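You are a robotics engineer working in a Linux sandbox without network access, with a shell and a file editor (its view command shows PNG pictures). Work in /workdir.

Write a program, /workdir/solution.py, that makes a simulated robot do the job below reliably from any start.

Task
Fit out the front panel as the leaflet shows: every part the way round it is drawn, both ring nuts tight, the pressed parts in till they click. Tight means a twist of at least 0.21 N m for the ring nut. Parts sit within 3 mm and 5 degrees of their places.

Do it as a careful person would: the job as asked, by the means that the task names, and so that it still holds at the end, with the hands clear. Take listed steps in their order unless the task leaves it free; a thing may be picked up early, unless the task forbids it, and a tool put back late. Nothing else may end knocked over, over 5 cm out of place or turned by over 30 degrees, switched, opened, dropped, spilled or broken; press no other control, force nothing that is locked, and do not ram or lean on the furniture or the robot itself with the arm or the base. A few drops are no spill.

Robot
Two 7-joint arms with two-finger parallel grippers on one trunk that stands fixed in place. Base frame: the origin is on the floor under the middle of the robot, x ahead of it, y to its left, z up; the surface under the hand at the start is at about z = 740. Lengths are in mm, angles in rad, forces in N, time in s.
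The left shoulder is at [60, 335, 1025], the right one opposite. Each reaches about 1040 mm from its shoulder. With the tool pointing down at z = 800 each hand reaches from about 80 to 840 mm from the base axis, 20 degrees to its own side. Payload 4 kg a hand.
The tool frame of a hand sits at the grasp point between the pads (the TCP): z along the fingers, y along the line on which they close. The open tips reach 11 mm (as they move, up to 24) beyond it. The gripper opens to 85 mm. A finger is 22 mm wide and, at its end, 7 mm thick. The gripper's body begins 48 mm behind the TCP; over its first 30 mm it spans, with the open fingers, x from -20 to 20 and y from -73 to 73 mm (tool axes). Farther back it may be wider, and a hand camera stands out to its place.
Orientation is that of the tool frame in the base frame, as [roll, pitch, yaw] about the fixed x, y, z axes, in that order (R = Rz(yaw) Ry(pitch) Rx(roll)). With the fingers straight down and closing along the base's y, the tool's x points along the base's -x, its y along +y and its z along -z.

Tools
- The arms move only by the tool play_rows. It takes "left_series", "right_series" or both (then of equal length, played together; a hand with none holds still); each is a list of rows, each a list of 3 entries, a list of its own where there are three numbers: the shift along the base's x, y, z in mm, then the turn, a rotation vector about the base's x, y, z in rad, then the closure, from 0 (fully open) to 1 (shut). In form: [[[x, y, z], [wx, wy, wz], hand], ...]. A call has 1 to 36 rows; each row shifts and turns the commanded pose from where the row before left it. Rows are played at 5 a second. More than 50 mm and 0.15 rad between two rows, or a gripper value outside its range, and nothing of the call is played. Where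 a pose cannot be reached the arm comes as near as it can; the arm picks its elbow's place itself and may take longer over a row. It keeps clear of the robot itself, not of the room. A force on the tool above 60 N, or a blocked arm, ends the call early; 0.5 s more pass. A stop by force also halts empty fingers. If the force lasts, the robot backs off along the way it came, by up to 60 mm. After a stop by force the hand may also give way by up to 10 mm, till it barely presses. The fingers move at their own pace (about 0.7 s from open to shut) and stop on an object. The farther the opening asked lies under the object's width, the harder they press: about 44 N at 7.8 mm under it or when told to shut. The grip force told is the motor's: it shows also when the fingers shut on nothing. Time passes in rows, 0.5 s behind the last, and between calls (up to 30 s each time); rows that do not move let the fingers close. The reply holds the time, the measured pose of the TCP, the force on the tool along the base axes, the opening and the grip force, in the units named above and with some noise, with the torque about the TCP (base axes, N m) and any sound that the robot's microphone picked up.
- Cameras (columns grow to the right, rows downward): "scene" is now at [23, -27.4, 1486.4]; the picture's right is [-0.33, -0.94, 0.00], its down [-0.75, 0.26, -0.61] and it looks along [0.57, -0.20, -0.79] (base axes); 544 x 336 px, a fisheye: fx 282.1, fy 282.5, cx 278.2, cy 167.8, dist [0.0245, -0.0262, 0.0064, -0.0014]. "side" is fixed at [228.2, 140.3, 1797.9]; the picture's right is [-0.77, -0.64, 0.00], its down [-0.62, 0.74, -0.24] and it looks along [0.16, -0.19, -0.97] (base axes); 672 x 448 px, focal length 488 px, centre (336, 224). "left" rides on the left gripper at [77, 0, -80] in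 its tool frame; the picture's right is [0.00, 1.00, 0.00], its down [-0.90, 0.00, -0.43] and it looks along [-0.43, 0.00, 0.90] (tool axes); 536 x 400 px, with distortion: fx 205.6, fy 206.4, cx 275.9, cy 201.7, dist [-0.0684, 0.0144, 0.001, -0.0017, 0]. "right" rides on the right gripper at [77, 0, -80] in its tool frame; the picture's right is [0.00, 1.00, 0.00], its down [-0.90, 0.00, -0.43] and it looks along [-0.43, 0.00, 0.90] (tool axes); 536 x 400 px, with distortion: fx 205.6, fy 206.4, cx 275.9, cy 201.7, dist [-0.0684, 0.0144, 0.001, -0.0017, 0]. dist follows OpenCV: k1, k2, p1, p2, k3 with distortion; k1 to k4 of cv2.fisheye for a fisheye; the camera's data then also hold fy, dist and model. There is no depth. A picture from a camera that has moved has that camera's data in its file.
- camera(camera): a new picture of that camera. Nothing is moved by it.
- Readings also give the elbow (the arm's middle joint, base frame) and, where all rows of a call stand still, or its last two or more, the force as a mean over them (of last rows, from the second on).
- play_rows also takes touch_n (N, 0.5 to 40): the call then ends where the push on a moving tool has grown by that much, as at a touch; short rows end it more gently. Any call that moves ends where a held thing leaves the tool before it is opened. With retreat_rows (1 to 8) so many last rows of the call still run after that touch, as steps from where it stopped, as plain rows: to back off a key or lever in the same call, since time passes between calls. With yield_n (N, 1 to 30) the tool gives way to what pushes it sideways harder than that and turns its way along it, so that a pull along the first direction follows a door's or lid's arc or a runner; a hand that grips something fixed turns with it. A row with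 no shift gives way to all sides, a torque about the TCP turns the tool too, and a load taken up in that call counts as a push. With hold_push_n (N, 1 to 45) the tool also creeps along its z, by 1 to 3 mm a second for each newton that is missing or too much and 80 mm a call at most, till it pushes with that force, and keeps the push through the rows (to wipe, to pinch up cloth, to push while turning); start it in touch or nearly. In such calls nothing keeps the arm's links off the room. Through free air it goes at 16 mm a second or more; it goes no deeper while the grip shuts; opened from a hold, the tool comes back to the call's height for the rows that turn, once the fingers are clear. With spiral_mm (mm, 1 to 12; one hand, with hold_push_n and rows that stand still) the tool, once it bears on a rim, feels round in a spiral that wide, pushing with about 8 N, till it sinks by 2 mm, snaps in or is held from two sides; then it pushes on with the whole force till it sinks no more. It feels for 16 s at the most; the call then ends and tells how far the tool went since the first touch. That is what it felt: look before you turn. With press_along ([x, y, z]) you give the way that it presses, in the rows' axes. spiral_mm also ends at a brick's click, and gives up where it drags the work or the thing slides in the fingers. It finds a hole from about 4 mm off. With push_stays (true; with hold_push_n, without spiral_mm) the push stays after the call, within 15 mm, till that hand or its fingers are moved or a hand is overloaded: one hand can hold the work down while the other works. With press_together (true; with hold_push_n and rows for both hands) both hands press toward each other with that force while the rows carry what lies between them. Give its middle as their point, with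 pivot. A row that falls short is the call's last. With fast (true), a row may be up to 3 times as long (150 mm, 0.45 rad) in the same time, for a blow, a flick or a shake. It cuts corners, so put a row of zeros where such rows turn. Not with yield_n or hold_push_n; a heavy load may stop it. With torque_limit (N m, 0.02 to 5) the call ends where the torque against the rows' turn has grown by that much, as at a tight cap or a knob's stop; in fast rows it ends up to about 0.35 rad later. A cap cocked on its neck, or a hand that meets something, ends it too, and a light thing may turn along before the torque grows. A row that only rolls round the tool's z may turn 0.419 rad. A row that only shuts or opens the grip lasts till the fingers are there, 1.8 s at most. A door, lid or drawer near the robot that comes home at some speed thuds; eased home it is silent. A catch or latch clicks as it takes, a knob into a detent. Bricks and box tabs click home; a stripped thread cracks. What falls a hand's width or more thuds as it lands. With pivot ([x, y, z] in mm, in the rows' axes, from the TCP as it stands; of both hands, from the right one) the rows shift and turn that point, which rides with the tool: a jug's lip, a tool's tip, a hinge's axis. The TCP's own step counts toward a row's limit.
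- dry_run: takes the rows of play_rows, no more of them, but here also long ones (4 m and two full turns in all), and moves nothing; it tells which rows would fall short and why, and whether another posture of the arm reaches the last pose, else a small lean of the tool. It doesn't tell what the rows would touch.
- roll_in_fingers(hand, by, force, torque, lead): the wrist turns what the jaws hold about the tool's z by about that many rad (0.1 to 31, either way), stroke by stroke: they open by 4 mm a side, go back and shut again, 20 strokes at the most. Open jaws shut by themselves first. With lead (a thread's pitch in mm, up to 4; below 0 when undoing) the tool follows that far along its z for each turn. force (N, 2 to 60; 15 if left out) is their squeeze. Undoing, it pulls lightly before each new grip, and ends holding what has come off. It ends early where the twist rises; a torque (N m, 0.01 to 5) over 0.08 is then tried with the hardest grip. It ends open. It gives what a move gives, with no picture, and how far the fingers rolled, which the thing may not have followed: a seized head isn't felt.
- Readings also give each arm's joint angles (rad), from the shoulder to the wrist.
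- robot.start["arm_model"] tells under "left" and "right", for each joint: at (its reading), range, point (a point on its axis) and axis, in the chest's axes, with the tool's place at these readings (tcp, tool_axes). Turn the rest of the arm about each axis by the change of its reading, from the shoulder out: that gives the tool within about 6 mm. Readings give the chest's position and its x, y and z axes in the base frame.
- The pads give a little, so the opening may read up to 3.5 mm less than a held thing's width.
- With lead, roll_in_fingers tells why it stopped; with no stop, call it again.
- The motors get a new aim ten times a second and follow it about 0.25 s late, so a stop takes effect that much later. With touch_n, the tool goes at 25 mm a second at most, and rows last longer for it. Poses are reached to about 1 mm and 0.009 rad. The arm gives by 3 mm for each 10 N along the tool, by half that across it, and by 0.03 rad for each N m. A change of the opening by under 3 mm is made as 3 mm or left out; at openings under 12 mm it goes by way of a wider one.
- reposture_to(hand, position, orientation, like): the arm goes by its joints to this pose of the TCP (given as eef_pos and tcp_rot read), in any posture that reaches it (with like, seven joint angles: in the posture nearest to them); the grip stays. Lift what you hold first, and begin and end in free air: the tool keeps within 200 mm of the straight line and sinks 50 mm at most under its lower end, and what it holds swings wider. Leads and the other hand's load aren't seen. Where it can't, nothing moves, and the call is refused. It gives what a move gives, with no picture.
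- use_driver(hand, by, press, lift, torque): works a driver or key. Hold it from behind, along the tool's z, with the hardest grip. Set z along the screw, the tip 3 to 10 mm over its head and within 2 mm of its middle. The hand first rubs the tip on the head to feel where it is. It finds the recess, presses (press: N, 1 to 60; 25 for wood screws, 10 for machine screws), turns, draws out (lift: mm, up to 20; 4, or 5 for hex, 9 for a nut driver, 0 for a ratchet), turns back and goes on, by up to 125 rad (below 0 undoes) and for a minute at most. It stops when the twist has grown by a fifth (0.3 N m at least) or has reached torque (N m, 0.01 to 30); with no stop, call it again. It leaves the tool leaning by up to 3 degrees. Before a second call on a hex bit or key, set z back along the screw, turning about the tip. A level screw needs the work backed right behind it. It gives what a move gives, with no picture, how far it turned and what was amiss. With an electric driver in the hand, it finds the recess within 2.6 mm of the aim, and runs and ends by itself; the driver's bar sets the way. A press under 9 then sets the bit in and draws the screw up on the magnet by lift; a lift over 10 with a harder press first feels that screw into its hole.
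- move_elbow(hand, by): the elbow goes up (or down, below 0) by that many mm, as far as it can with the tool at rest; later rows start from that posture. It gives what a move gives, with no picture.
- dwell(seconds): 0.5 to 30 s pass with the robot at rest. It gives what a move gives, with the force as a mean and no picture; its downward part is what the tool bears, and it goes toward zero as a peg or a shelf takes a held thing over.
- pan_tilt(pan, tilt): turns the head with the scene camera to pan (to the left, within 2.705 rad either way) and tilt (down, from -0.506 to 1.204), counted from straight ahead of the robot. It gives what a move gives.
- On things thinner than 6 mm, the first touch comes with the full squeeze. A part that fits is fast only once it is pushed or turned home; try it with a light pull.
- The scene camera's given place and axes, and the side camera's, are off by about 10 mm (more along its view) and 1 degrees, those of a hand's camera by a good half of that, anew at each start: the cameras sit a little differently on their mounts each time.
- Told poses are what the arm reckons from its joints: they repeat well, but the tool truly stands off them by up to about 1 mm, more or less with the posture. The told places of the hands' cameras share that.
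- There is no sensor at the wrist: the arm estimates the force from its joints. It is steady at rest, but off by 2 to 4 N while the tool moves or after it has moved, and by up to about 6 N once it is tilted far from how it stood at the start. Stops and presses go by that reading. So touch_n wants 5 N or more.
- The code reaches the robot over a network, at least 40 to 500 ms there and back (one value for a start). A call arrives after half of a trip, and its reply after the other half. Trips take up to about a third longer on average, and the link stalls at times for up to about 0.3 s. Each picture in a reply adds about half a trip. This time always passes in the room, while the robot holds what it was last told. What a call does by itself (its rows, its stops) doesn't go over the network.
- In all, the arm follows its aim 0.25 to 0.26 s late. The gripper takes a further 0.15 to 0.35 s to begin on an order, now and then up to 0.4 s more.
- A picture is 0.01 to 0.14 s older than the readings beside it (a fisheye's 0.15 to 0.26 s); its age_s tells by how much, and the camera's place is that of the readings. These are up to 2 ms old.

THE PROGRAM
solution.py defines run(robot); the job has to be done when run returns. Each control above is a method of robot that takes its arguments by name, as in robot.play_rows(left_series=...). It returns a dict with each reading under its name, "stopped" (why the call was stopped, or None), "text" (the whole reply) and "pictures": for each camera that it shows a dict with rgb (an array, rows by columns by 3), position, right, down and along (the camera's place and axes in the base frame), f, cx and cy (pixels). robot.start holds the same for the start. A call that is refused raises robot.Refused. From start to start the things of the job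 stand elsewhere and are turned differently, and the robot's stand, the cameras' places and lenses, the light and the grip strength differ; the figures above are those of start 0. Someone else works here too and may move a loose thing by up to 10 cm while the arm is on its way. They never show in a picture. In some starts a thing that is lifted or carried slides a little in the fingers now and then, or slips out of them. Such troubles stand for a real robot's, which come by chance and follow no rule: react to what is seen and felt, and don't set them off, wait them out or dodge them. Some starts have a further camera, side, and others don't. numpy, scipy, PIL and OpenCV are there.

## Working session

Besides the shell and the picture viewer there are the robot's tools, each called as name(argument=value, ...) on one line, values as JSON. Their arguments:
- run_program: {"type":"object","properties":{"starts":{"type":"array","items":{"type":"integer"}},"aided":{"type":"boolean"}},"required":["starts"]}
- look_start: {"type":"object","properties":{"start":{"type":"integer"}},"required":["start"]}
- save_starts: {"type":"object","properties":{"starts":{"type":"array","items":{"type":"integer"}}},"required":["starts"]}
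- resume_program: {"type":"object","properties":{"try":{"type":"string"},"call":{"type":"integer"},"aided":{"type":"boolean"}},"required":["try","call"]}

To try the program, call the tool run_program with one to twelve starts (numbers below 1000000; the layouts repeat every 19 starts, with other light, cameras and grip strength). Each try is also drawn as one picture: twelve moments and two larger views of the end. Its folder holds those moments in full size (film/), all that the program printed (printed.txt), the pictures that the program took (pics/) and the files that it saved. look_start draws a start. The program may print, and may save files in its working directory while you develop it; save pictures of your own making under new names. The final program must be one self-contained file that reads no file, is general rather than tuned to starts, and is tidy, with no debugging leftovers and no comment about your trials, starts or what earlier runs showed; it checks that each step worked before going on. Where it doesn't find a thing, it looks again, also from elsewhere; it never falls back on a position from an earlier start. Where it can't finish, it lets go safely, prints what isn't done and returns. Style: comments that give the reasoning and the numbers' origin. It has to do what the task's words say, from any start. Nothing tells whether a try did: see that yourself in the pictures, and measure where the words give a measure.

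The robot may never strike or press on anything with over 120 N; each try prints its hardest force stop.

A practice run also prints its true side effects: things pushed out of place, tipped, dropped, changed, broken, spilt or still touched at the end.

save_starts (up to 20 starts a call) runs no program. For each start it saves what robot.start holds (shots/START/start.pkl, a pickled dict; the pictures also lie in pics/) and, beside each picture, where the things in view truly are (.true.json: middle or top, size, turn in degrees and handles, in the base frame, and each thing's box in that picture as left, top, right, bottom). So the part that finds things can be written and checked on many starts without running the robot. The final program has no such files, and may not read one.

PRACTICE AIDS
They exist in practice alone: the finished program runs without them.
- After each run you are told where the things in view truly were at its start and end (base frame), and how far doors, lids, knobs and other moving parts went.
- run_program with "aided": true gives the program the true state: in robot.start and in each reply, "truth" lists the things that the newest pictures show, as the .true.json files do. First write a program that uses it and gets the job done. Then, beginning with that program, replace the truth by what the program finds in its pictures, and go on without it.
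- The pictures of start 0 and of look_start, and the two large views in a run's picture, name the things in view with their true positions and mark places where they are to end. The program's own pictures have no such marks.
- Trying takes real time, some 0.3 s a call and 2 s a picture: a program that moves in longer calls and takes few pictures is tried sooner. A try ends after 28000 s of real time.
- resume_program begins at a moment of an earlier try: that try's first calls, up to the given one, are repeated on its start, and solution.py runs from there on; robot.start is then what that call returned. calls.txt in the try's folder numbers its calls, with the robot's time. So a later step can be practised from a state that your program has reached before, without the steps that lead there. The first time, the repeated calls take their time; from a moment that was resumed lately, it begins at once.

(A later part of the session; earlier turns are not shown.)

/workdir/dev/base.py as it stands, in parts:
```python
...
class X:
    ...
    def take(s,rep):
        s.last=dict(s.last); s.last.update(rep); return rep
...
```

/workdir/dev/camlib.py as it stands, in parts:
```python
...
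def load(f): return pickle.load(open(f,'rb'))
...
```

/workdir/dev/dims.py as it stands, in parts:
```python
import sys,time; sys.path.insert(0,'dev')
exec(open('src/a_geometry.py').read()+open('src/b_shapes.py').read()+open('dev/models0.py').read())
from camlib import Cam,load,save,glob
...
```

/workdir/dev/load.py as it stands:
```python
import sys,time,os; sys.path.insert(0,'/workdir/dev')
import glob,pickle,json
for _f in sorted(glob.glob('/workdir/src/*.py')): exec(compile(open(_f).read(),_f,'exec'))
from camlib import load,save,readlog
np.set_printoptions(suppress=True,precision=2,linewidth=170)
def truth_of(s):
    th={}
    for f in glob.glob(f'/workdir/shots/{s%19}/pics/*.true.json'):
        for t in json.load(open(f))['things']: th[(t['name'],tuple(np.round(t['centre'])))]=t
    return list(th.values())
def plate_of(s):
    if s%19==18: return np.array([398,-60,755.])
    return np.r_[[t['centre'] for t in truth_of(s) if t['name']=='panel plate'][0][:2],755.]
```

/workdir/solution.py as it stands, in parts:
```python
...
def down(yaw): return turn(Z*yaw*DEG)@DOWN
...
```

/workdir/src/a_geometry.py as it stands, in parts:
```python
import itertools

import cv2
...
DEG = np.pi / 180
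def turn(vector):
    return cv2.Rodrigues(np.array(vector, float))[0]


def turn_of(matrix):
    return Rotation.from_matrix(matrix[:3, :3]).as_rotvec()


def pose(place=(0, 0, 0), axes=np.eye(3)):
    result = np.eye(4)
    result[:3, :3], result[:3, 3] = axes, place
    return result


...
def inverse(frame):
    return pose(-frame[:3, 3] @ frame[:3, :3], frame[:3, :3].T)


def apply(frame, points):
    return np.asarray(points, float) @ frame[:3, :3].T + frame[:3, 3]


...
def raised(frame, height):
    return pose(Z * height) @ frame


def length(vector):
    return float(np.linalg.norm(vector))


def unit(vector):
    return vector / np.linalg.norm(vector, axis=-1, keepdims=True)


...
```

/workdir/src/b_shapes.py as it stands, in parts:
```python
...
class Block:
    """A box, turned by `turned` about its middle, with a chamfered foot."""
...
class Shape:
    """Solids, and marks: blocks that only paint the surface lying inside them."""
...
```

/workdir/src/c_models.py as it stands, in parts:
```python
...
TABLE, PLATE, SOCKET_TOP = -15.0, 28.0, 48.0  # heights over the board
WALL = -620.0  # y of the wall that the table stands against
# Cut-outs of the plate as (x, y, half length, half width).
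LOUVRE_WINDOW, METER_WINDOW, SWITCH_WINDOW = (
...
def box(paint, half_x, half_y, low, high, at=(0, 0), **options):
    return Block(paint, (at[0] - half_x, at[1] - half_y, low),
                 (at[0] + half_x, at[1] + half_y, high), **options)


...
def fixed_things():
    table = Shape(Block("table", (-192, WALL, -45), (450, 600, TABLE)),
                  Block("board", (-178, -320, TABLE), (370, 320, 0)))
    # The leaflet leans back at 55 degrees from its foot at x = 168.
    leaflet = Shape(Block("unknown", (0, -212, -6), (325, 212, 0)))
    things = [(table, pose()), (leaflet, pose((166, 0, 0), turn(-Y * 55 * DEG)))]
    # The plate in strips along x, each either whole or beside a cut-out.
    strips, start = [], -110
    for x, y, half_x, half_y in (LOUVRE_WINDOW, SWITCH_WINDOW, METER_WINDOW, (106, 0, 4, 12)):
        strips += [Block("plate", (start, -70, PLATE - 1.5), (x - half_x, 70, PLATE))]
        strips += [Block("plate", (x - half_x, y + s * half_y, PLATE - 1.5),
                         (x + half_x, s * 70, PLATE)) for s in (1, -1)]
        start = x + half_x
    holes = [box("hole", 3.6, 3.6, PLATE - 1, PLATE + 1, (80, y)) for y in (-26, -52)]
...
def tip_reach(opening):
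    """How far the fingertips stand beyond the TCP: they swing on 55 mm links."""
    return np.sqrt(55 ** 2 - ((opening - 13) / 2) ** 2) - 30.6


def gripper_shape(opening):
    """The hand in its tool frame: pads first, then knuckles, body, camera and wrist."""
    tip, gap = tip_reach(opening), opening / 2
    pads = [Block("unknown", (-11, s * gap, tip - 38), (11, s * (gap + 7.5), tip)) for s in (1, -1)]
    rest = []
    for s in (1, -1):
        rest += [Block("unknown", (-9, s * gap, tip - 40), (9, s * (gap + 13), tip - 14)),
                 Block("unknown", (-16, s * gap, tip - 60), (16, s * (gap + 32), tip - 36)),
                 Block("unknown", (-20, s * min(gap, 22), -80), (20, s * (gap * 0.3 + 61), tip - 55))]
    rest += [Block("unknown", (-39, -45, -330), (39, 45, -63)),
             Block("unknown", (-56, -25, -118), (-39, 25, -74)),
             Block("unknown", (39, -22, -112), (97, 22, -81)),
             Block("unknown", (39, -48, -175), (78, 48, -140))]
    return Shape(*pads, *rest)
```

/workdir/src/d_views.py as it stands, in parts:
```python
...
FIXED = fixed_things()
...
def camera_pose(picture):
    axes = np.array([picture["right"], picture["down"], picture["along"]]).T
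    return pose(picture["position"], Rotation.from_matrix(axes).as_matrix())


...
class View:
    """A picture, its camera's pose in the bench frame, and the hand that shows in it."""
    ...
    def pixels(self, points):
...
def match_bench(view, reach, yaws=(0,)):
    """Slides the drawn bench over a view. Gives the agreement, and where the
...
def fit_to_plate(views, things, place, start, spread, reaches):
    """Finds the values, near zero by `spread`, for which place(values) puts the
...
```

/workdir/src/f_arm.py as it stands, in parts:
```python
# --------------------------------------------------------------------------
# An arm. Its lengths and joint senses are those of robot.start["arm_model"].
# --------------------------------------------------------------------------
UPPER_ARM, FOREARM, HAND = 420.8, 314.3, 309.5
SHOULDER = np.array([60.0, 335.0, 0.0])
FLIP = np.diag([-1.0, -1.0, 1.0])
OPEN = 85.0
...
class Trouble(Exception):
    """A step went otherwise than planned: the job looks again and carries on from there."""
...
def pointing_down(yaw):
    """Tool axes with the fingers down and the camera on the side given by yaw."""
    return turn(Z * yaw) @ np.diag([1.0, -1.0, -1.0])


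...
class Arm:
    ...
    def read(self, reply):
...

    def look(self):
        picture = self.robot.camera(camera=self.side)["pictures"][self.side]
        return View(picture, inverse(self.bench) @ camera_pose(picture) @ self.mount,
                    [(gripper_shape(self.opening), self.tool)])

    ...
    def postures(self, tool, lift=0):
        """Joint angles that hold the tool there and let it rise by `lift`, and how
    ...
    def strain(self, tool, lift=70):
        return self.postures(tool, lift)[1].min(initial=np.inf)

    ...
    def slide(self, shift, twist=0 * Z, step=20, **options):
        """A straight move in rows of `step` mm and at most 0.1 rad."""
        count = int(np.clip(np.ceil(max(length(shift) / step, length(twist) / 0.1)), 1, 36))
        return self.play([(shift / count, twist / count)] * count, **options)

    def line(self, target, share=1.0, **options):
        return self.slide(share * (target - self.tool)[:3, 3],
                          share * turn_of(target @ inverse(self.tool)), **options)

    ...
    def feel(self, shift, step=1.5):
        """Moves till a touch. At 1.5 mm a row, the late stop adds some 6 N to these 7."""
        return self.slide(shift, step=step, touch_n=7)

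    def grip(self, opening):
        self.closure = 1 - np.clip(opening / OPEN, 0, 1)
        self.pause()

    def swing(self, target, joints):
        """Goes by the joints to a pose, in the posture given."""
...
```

```bash
cd /workdir; python - <<'E'
s=open('src/a_geometry.py').read()
s=s.replace('import itertools\n','import functools\nimport itertools\n'); open('src/a_geometry.py','w').write(s)
s=open('src/f_arm.py').read()
s=s.replace('[60.0, 335.0, 0.0]','[60.0, 330.0, 0.0]').replace('''# An arm. Its lengths and joint senses are those of robot.start["arm_model"].''','''# An arm. Lengths and joint senses are from robot.start["arm_model"], less its
# small side offsets: good to 2 cm, which does for choosing postures.''')
open('src/f_arm.py','w').write(s)
s=open('src/c_models.py').read()
i=s.index('def gripper_shape')
s=s[:i]+'''def gripper_shape(opening):
    """The hand in its tool frame: pads, their backs, knuckles, links, body, camera."""
    tip, gap = tip_reach(opening), opening / 2
    finger = (((-11, gap, tip - 38), (11, gap + 7.5, tip)),
              ((-9, gap + 7.5, tip - 40), (9, gap + 13, tip - 14)),
              ((-16, gap, tip - 60), (16, gap + 32, tip - 36)),
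              ((-20, min(gap, 22), -80), (20, gap * 0.3 + 61, tip - 55)))
    blocks = [np.multiply(block, (1, side, 1)) for block in finger for side in (1, -1)]
    blocks += [((-39, -45, -330), (39, 45, -63)), ((-56, -25, -118), (-39, 25, -74)),
               ((39, -22, -112), (97, 22, -81)), ((39, -48, -175), (78, 48, -140))]
    return Shape(*(Block("unknown", *block) for block in blocks))
'''
s=s.replace('''    # The leaflet leans back at 55 degrees from its foot at x = 168.
    leaflet = Shape(Block("unknown", (0, -212, -6), (325, 212, 0)))
    things = [(table, pose()), (leaflet, pose((166, 0, 0), turn(-Y * 55 * DEG)))]''','''    leaflet = Shape(Block("unknown", (0, -LEAFLET_HALF, -6), (325, LEAFLET_HALF, 0)))
    things = [(leaflet, pose(X * LEAFLET_FOOT, turn(-Y * LEAFLET_LEAN))), (table, pose())]''')
s=s.replace('''# Cut-outs of the plate''','''LEAFLET_FOOT, LEAFLET_HALF, LEAFLET_LEAN = 166, 212, 55 * DEG
# Cut-outs of the plate''')
open('src/c_models.py','w').write(s)
s=open('src/d_views.py').read()
s=s.replace('''    def look(self):''','''XX''')
open('src/d_views.py','w').write(s)
E
cat > src/e1_relief.py <<'E'


# --------------------------------------------------------------------------
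# Room for the hand: a map of how high things stand, in cells of 1 mm.
# --------------------------------------------------------------------------
MAP_LOW, MAP_SIZE = np.array([-450, -800]), np.array([1100, 1600])


class Relief:
    def __init__(self, things, under=None):
        self.grown = {}
        if under:
            self.heights = under.heights.copy()
        else:
            x, y = np.ogrid[:MAP_SIZE[0], :MAP_SIZE[1]]
            x, y = x + MAP_LOW[0], y + MAP_LOW[1]
            leaflet = np.clip((x - LEAFLET_FOOT) * np.tan(LEAFLET_LEAN), 0, 270)
            self.heights = np.where((x > LEAFLET_FOOT) & (abs(y) <= LEAFLET_HALF), leaflet, TABLE)
            # Beyond the table's far and side edges stand walls and other furniture.
            self.heights = np.where((x > 440) | (y < WALL + 10), 1500, self.heights)
            self.heights = np.where(y > 600, 300, self.heights).astype(np.float32)
        for shape, frame in things:
            for solid in shape.solids:
                points = apply(frame, solid.points)
                outline = cv2.convexHull(np.rint(points[:, 1::-1] - MAP_LOW[::-1]).astype(np.int32))
                column, row, width, height = cv2.boundingRect(outline)
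                top = np.full((height, width), TABLE, np.float32)
                cv2.fillConvexPoly(top, outline - (column, row), points[:, 2].max())
                cells = self.heights[row:row + height, column:column + width]
                np.maximum(cells, top, out=cells)

    def under(self, points, within=0):
        """The greatest height within so many mm of each point."""
        if within not in self.grown:
            size = (2 * within + 1,) * 2
            form = cv2.MORPH_ELLIPSE if within < 4 else cv2.MORPH_RECT
            self.grown[within] = cv2.dilate(self.heights, cv2.getStructuringElement(form, size))
        cells = (np.asarray(points)[..., :2] - (MAP_LOW - 0.5)).astype(int)
        return self.grown[within].take(cells[..., 0] * MAP_SIZE[1] + cells[..., 1], mode="clip")

    def room(self, frame, points, within):
        """How far points of a frame could sink before they met something."""
        points = apply(frame, points)
        return float((points[:, 2] - self.under(points, within)).min())


BARE = Relief(FIXED[1:])


def face_points(blocks, spacing):
    """Points on those faces of the hand's blocks that can face down."""
    points = []
    for block in blocks:
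        low, high = block.points.min(0), block.points.max(0)
        lines = [np.linspace(a, b, int(np.ceil((b - a) / spacing)) + 1) for a, b in zip(low, high)]
        grid = np.stack(np.meshgrid(*lines), -1).reshape(-1, 3)
        points.append(grid[(grid[:, 0] == low[0]) | (grid[:, 0] == high[0]) | (grid[:, 2] == high[2])])
    return np.vstack(points)


@functools.lru_cache(maxsize=None)
def hand_points(*openings):
    """Points of the fingers at these openings, and coarser ones of the rest of the hand."""
    solids = [gripper_shape(opening).solids for opening in openings]
    return (np.vstack([face_points(blocks[:4], 3.7) for blocks in solids]),
            face_points(solids[-1][4:], 11))
E
cat > src/h_job.py <<'E'


# --------------------------------------------------------------------------
# The job.
# --------------------------------------------------------------------------
class Job:
    def __init__(self, robot):
        self.robot = robot
        self.arms = [Arm(robot, "left"), Arm(robot, "right")]
        self.loose, self.fitted = [], []
        self.busy = None
        # Until the parts are found, any spot may hold one: none is over 50 mm high.
        self.relief = Relief([(Shape(box("unknown", 200, 480, 0, 50)), pose())], BARE)

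    def things(self, without=()):
        return FIXED + [(part.kind.shape, part.frame) for part in self.fitted + self.loose
                        if part not in without]

    # ---- Getting about ----

    def travel(self, arm, goal, work=None, load=np.zeros((0, 3))):
        """Takes the hand over everything to `goal`, in a posture that suits the
        pose `work` below it. `load` holds a carried part's points in tool axes."""
        if self.busy not in (None, arm):
            self.park(self.busy)
        self.busy = arm
        here = arm.tool
        points = np.vstack([*hand_points(round(arm.opening)), load])

        def clear(path):
            return all(self.relief.room(tool, points, 16) > 9 for tool in path)

        options, costs = arm.postures(goal if work is None else work)
        if not len(costs):
            raise Trouble("a pose is out of reach")
        wanted = options[(costs + 0.08 * abs(options - arm.joints).sum(1)).argmin()]
        shift, twist = (goal - here)[:3, 3], turn_of(goal @ inverse(here))
        if length(twist) < 0.1 and length(shift) < 130 and abs(wanted - arm.joints).max() < 0.7:
            if clear(pose(shift * part) @ here for part in np.linspace(0.1, 0.9, 9)):
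                arm.line(goal)
                return
        parts = np.linspace(0, 1, 25)
        for level in (0, 60, 80, 100, 120, 150, 190, 250, 330):
            start, end = (raised(tool, max(level - tool[2, 3], 0)) for tool in (here, goal))
            options = arm.postures(end)[0]
            if not len(options):
                continue
            joints = np.linspace(arm.joints, options[abs(options - wanted).sum(1).argmin()], 25)
            path = arm.tools(joints)
            offset = (start - path[0])[:3, 3]
            path = [pose(offset * (1 - part)) @ tool for part, tool in zip(parts, path)]
            if clear(path):
                break
        else:
            raise Trouble("there is no clear way for the hand")
        if arm.off(start) > 2:
            arm.line(start)
        # In pieces, so that the arm keeps to the path that was checked.
        pieces = int(np.ceil(abs(joints[-1] - joints[0])[:6].max() / 0.8 + 1e-6))
        for index in np.linspace(0, 24, pieces + 1)[1:].astype(int):
            arm.swing(path[index], joints[index])
        if arm.off(goal) > 3:
            arm.line(goal)

    def park(self, arm):
        """High in front of its own shoulder, where the other arm never comes."""
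        place = arm.shoulder + (330, 40 * arm.sign, 130)
        self.busy = arm
        self.travel(arm, inverse(arm.bench) @ pose(place, pointing_down(np.pi)))
        self.busy = None

    # ---- Finding the bench ----

    def find_bench(self):
        """Places the bench to about 3 cm by the head's camera."""
        # The search starts within reach ahead, on the 15 mm board on the table at z = 740.
        guess = pose((480, 0, 755))
        for pan, tilt in ((0, 1.0), (0.4, 0.9), (-0.4, 0.9), (0, 0.7)):
            self.robot.pan_tilt(pan=pan, tilt=tilt)
            picture = self.robot.camera(camera="scene")["pictures"]["scene"]
            view = View(picture, inverse(guess) @ camera_pose(picture))
            agreement, middle, yaw = match_bench(view, 200, np.arange(-5, 6) * 4 * DEG)
            if agreement > 0.55:
                for arm in self.arms:
                    arm.bench = guess @ pose(middle * (1, 1, 0), turn(Z * yaw))
                return
        raise Trouble("the bench is not in sight")

    def calibrate(self, arm):
        """Finds the bench as this arm reckons it, and how its camera sits. Views
        from all round tell the two apart; a touch on the plate gives the height."""
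        arm.grip(OPEN)
        views, tools = [], []
        for yaw, height in ((90, 160), (150, 110), (210, 160), (270, 110), (330, 160), (30, 110)):
            axes = pointing_down(yaw * DEG * arm.sign)
            tool = pose(Z * height - 35 * axes[:, 0], axes)
            if arm.strain(tool, 0) < np.inf:
                self.travel(arm, tool)
                views.append(arm.look())
                tools.append(arm.told)
        first = arm.bench

        def place(values):
            arm.bench = first @ pose(values[:3], turn(Z * values[3]))
            arm.mount = pose(values[4:7], turn(values[7:]))
            for view, told in zip(views, tools):
                view.frame = inverse(arm.bench) @ camera_pose(view.picture) @ arm.mount
                view.hand = [(view.hand[0][0], inverse(arm.bench) @ told)]

        def errors(values):
            place(values)
            off = [view.pixels(Z * PLATE) - pixel for view, pixel in zip(views, middles)]
            return np.r_[np.ravel(off) / 2, values / spread]

        # The task gives the cameras' errors: 6 mm and 0.6 degrees.
        spread = np.array([30, 30, 4, 0.04, 6, 6, 6, 0.011, 0.011, 0.011])
        middles = [view.pixels(match_bench(view, 60)[1]) for view in views]
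        values = least_squares(errors, 0 * spread, x_scale=spread, loss="soft_l1").x
        values, count = fit_to_plate(views, FIXED, place, values, spread, (10, 6, 3, 2))
        if len(views) < 3 or count < 60 * len(views):
            raise Trouble("the plate is not clearly seen")
        # Between the two sockets the plate is bare.
        arm.grip(0)
        spot = np.array([-72, 0, PLATE + tip_reach(0)])
        touch = min((pose(spot, pointing_down(yaw)) for yaw in (0, np.pi)), key=arm.strain)
        self.travel(arm, raised(touch, 45), touch)
        arm.line(raised(touch, 16))
        if not arm.feel(-Z * 34):
            raise Trouble("the plate is not where it is seen")
        first, spread[2] = raised(first, values[2] + arm.tool[2, 3] - spot[2]), 0.01
        arm.slide(Z * 50)
        arm.grip(OPEN)
        values[6] += 0
        values[2] = 0
        values = fit_to_plate(views, FIXED, place, values, spread, (10, 6, 3, 2, 2))[0]
        return views

    def viewpoint(self, arm, spot, height, offsets):
        """Poses, all turned alike, that have a spot at these places in the tool's x and y."""
        choices = []
        for yaw in np.arange(12) * 30 * DEG:
            axes = pointing_down(yaw)
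            tools = [pose(spot + Z * height - axes[:, :2] @ offset, axes) for offset in offsets]
            rise = [max(12 - self.relief.room(tool, np.vstack(hand_points(OPEN)), 16), 0) for tool in tools]
            tools = [raised(tool, up) for tool, up in zip(tools, rise)]
            cost = (max(arm.strain(tool, 0) for tool in tools) + max(rise) / 50
                    + 0.1 * length(turn_of(tools[0] @ inverse(arm.tool))))
            choices.append((cost, tools))
        return min(choices, key=lambda choice: choice[0])
E
cat > dev/log.py <<'E'
import pickle as _pk, time as _time
def _pack(rep):
    rep=dict(rep)
    if rep.get('pictures'): rep['pictures']={c:{**p,'rgb':cv2.imencode('.png',np.asarray(p['rgb']))[1]} for c,p in rep['pictures'].items()}
    return rep
class Logged:
    def __init__(s,robot):
        s._r=robot; s.start=robot.start; s.Refused=robot.Refused; s._f=open('log.pkl','wb'); s._n=0
        _pk.dump(('start',{},_pack(robot.start)),s._f); s._f.flush()
    def note(s,name,**k):
        _pk.dump(('note',name,k),s._f); s._f.flush()
    def __getattr__(s,name):
        def call(**k):
            try: rep=getattr(s._r,name)(**k)
            except s._r.Refused as e:
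                print('REFUSED',name,e); _pk.dump(('refused',k,{'text':str(e)}),s._f); raise
            s._n+=1; s.last=rep
            _pk.dump((name,k,_pack(rep)),s._f); s._f.flush()
            return rep
        return call
E
cat >> dev/camlib.py <<'E'
_readlog=readlog
def readlog(run):
    L=_readlog(run)
    for n,k,r in L:
        for p in (r.get('pictures') or {}).values():
            if p['rgb'].ndim<3: p['rgb']=cv2.imdecode(p['rgb'],1)
    return L
E
cat > dev/x5.py <<'E'

np.set_printoptions(suppress=True,precision=2,linewidth=170)
def run(robot):
    robot=Logged(robot); job=Job(robot); job.find_bench(); print('coarse',job.arms[0].bench[:3,3])
    def note(tag,arm,v,**k): robot.note('view',tag=tag,side=arm.side,frame=v.frame,tool=v.hand[0][1],opening=arm.opening,bench=arm.bench,**k)
    seen={}
    for a in job.arms: job.park(a)
    for arm in job.arms[::-1]:
        views=job.calibrate(arm); print(arm.side,len(views),arm.bench[:3,3],turn_of(arm.bench)/DEG,arm.mount[:3,3],turn_of(arm.mount)*1000,'t',robot.last['t'])
        robot.note('cal',side=arm.side,frames=[v.frame for v in views],tools=[v.hand[0][1] for v in views],bench=arm.bench,mount=arm.mount)
        mine={}
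        for x,y in ((-150,60),(-120,230),(-120,380),(60,380),(60,230)):
            c,tools=job.viewpoint(arm,np.array([x,y*arm.sign,0.]),150,[(50,0)])
            if c==np.inf: print('no view',x,y); continue
            job.travel(arm,tools[0]); v=arm.look(); note('survey',arm,v)
            for t in robot.last['truth']:
                if t['name'] not in('leaflet','panel plate'): mine[(t['name'],tuple(np.round(np.array(t['centre'])/5)))]=t
        for k,t in sorted(mine.items(),key=lambda e:e[1]['centre'][1]*arm.sign,reverse=True):
            spot=apply(inverse(arm.bench),t['centre'])
            if k in seen or (arm.side=='right' and spot[1]>-60): continue
            seen[k]=1; spot[2]=BARE.under(spot) if spot[2]<0 else 0
            c,tools=job.viewpoint(arm,spot,60,[(65,35),(65,-35),(5,0)])
            if c==np.inf: print('no close view',t['name'],spot); continue
            for T in tools:
                try: job.travel(arm,T)
                except Trouble as e: print('TROUBLE',e,t['name'],spot,arm.joints); break
                v=arm.look(); note('close',arm,v,name_=t['name'],spot=spot)
        print('t',robot.last.get('t'),len(seen))
    job.park(job.busy)
E
cat > mkx.sh <<'E'
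cat src/*.py dev/log.py dev/$1.py > solution.py; python -m py_compile solution.py && echo built
E
sh mkx.sh x5; OMP_NUM_THREADS=1 python -c "
exec(open('dev/load.py').read()); print([p.shape for p in hand_points(20,30)])"
```

```text
built
[(728, 3), (1111, 3)]
```

run_program(starts=[2], aided=true)

```text
start 2: the program ran to its end; ended at 285 s after 167 calls; force stops 0; side effects: none; picture: runs/011_start2/film.png
truly, at the start (base frame, mm): black insulating ring middle [323.0, -55.0, 759.0], turned -90.0 degrees; red insulating ring middle [323.0, -125.0, 759.0], turned -90.0 degrees; vent louvre middle [499.0, 318.0, 765.0], turned -77.0 degrees; current meter middle [404.0, 431.0, 761.0], turned 73.0 degrees; rocker switch middle [416.0, 310.0, 762.0], turned -135.0 degrees; green lamp middle [307.0, 353.0, 761.0], turned 138.0 degrees; yellow lamp middle [251.0, 138.0, 761.0], turned 16.0 degrees; dust cap middle [408.0, 188.0, 763.0], turned -128.0 degrees; dust cap middle [245.0, 348.0, 763.0], turned 49.0 degrees; white scale ring middle [483.0, -55.0, 759.0], turned -90.0 degrees; blue scale ring middle [500.0, -110.0, 759.0], turned 155.0 degrees; pointer knob middle [445.0, -181.0, 763.0], turned 84.0 degrees; pointer knob middle [236.0, 53.0, 763.0], turned -70.0 degrees; ring nut middle [323.0, -195.0, 760.0], turned -90.0 degrees; ring nut middle [403.0, -195.0, 760.0], turned -90.0 degrees; panel plate middle [398.0, 90.0, 783.0], turned -90.0 degrees
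truly, at the end (base frame, mm): black insulating ring middle [323.0, -55.0, 759.0], turned -90.0 degrees; red insulating ring middle [323.0, -125.0, 759.0], turned -90.0 degrees; vent louvre middle [499.0, 318.0, 765.0], turned -77.0 degrees; current meter middle [404.0, 431.0, 761.0], turned 73.0 degrees; rocker switch middle [416.0, 310.0, 762.0], turned -135.0 degrees; green lamp middle [307.0, 353.0, 761.0], turned 138.0 degrees; yellow lamp middle [251.0, 138.0, 761.0], turned 16.0 degrees; dust cap middle [408.0, 188.0, 763.0], turned -128.0 degrees; dust cap middle [245.0, 348.0, 763.0], turned 49.0 degrees; white scale ring middle [483.0, -55.0, 759.0], turned -90.0 degrees; blue scale ring middle [500.0, -110.0, 759.0], turned 155.0 degrees; pointer knob middle [445.0, -181.0, 763.0], turned 84.0 degrees; pointer knob middle [236.0, 53.0, 763.0], turned -70.0 degrees; ring nut middle [323.0, -195.0, 760.0], turned -90.0 degrees; ring nut middle [403.0, -195.0, 760.0], turned -90.0 degrees
coarse [400. 100. 755.]
right 6 [398.    89.48 754.59] [0.   0.   0.49] [ 4.01 -2.51  1.  ] [0.47 6.33 2.79] t 72.7
t None 7
left 6 [398.12  89.8  754.69] [ 0.    0.   -0.14] [ -1.31   0.99 -10.7 ] [3.73 5.46 0.39] t 206.5
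no close view dust cap [-153.74  257.83    0.  ]
t None 16
```

```bash
cd /workdir; cat runs/011_start2/printed.txt; awk '{print $4}' runs/011_start2/calls.txt | sort | uniq -c; du -sh runs/011_start2
```

```text
coarse [400. 100. 755.]
right 6 [398.    89.48 754.59] [0.   0.   0.49] [ 4.01 -2.51  1.  ] [0.47 6.33 2.79] t 72.7
t None 7
left 6 [398.12  89.8  754.69] [ 0.    0.   -0.14] [ -1.31   0.99 -10.7 ] [3.73 5.46 0.39] t 206.5
no close view dust cap [-153.74  257.83    0.  ]
t None 16
     68 camera
      1 pan_tilt
     45 play_rows
     53 reposture_to
46M	runs/011_start2
```

View /workdir/runs/011_start2/film.png

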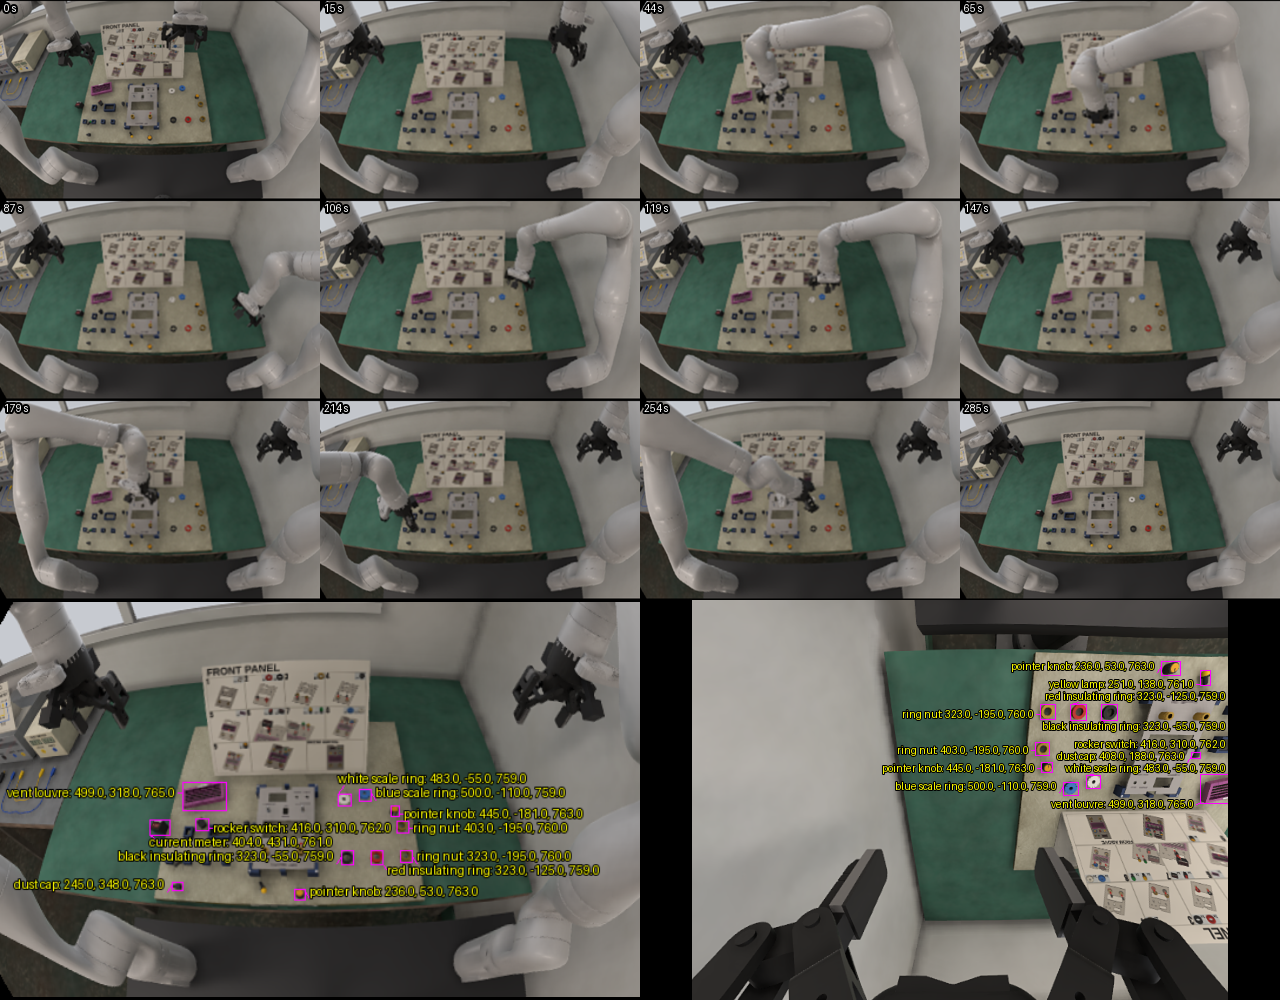

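```bash
cd /workdir; python - <<'E'
s=open('src/h_job.py').read()
i=s.index('    def viewpoint')
s=s[:i]+'''    def viewpoint(self, arm, spot, height, offsets):
        """Poses, all turned alike, that have a spot at these places in the tool's x
        and y. Close under the shoulder the hand has to lean."""
        outward = unit((spot - apply(inverse(arm.bench), arm.shoulder)) * (1, 1, 0))
        points, choices = np.vstack(hand_points(OPEN)), []
        for yaw, lean in itertools.product(np.arange(12) * 30 * DEG, (0, 15 * DEG, -15 * DEG)):
            axes = turn(np.cross(Z, outward) * lean) @ pointing_down(yaw)
            tools = [pose(spot - axes @ (*offset, height), axes) for offset in offsets]
            rise = [max(12 - self.relief.room(tool, points, 16), 0) for tool in tools]
            tools = [raised(tool, up) for tool, up in zip(tools, rise)]
            cost = (max(arm.strain(tool, 0) for tool in tools) + max(rise) / 50 + 3 * abs(lean)
                    + 0.1 * length(turn_of(tools[0] @ inverse(arm.tool))))
            choices.append((cost, tools))
        return min(choices, key=lambda choice: choice[0])
'''
s=s.replace("        values[6] += 0\n","")
open('src/h_job.py','w').write(s)
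E
sh mkx.sh x5
```

```text
built
```

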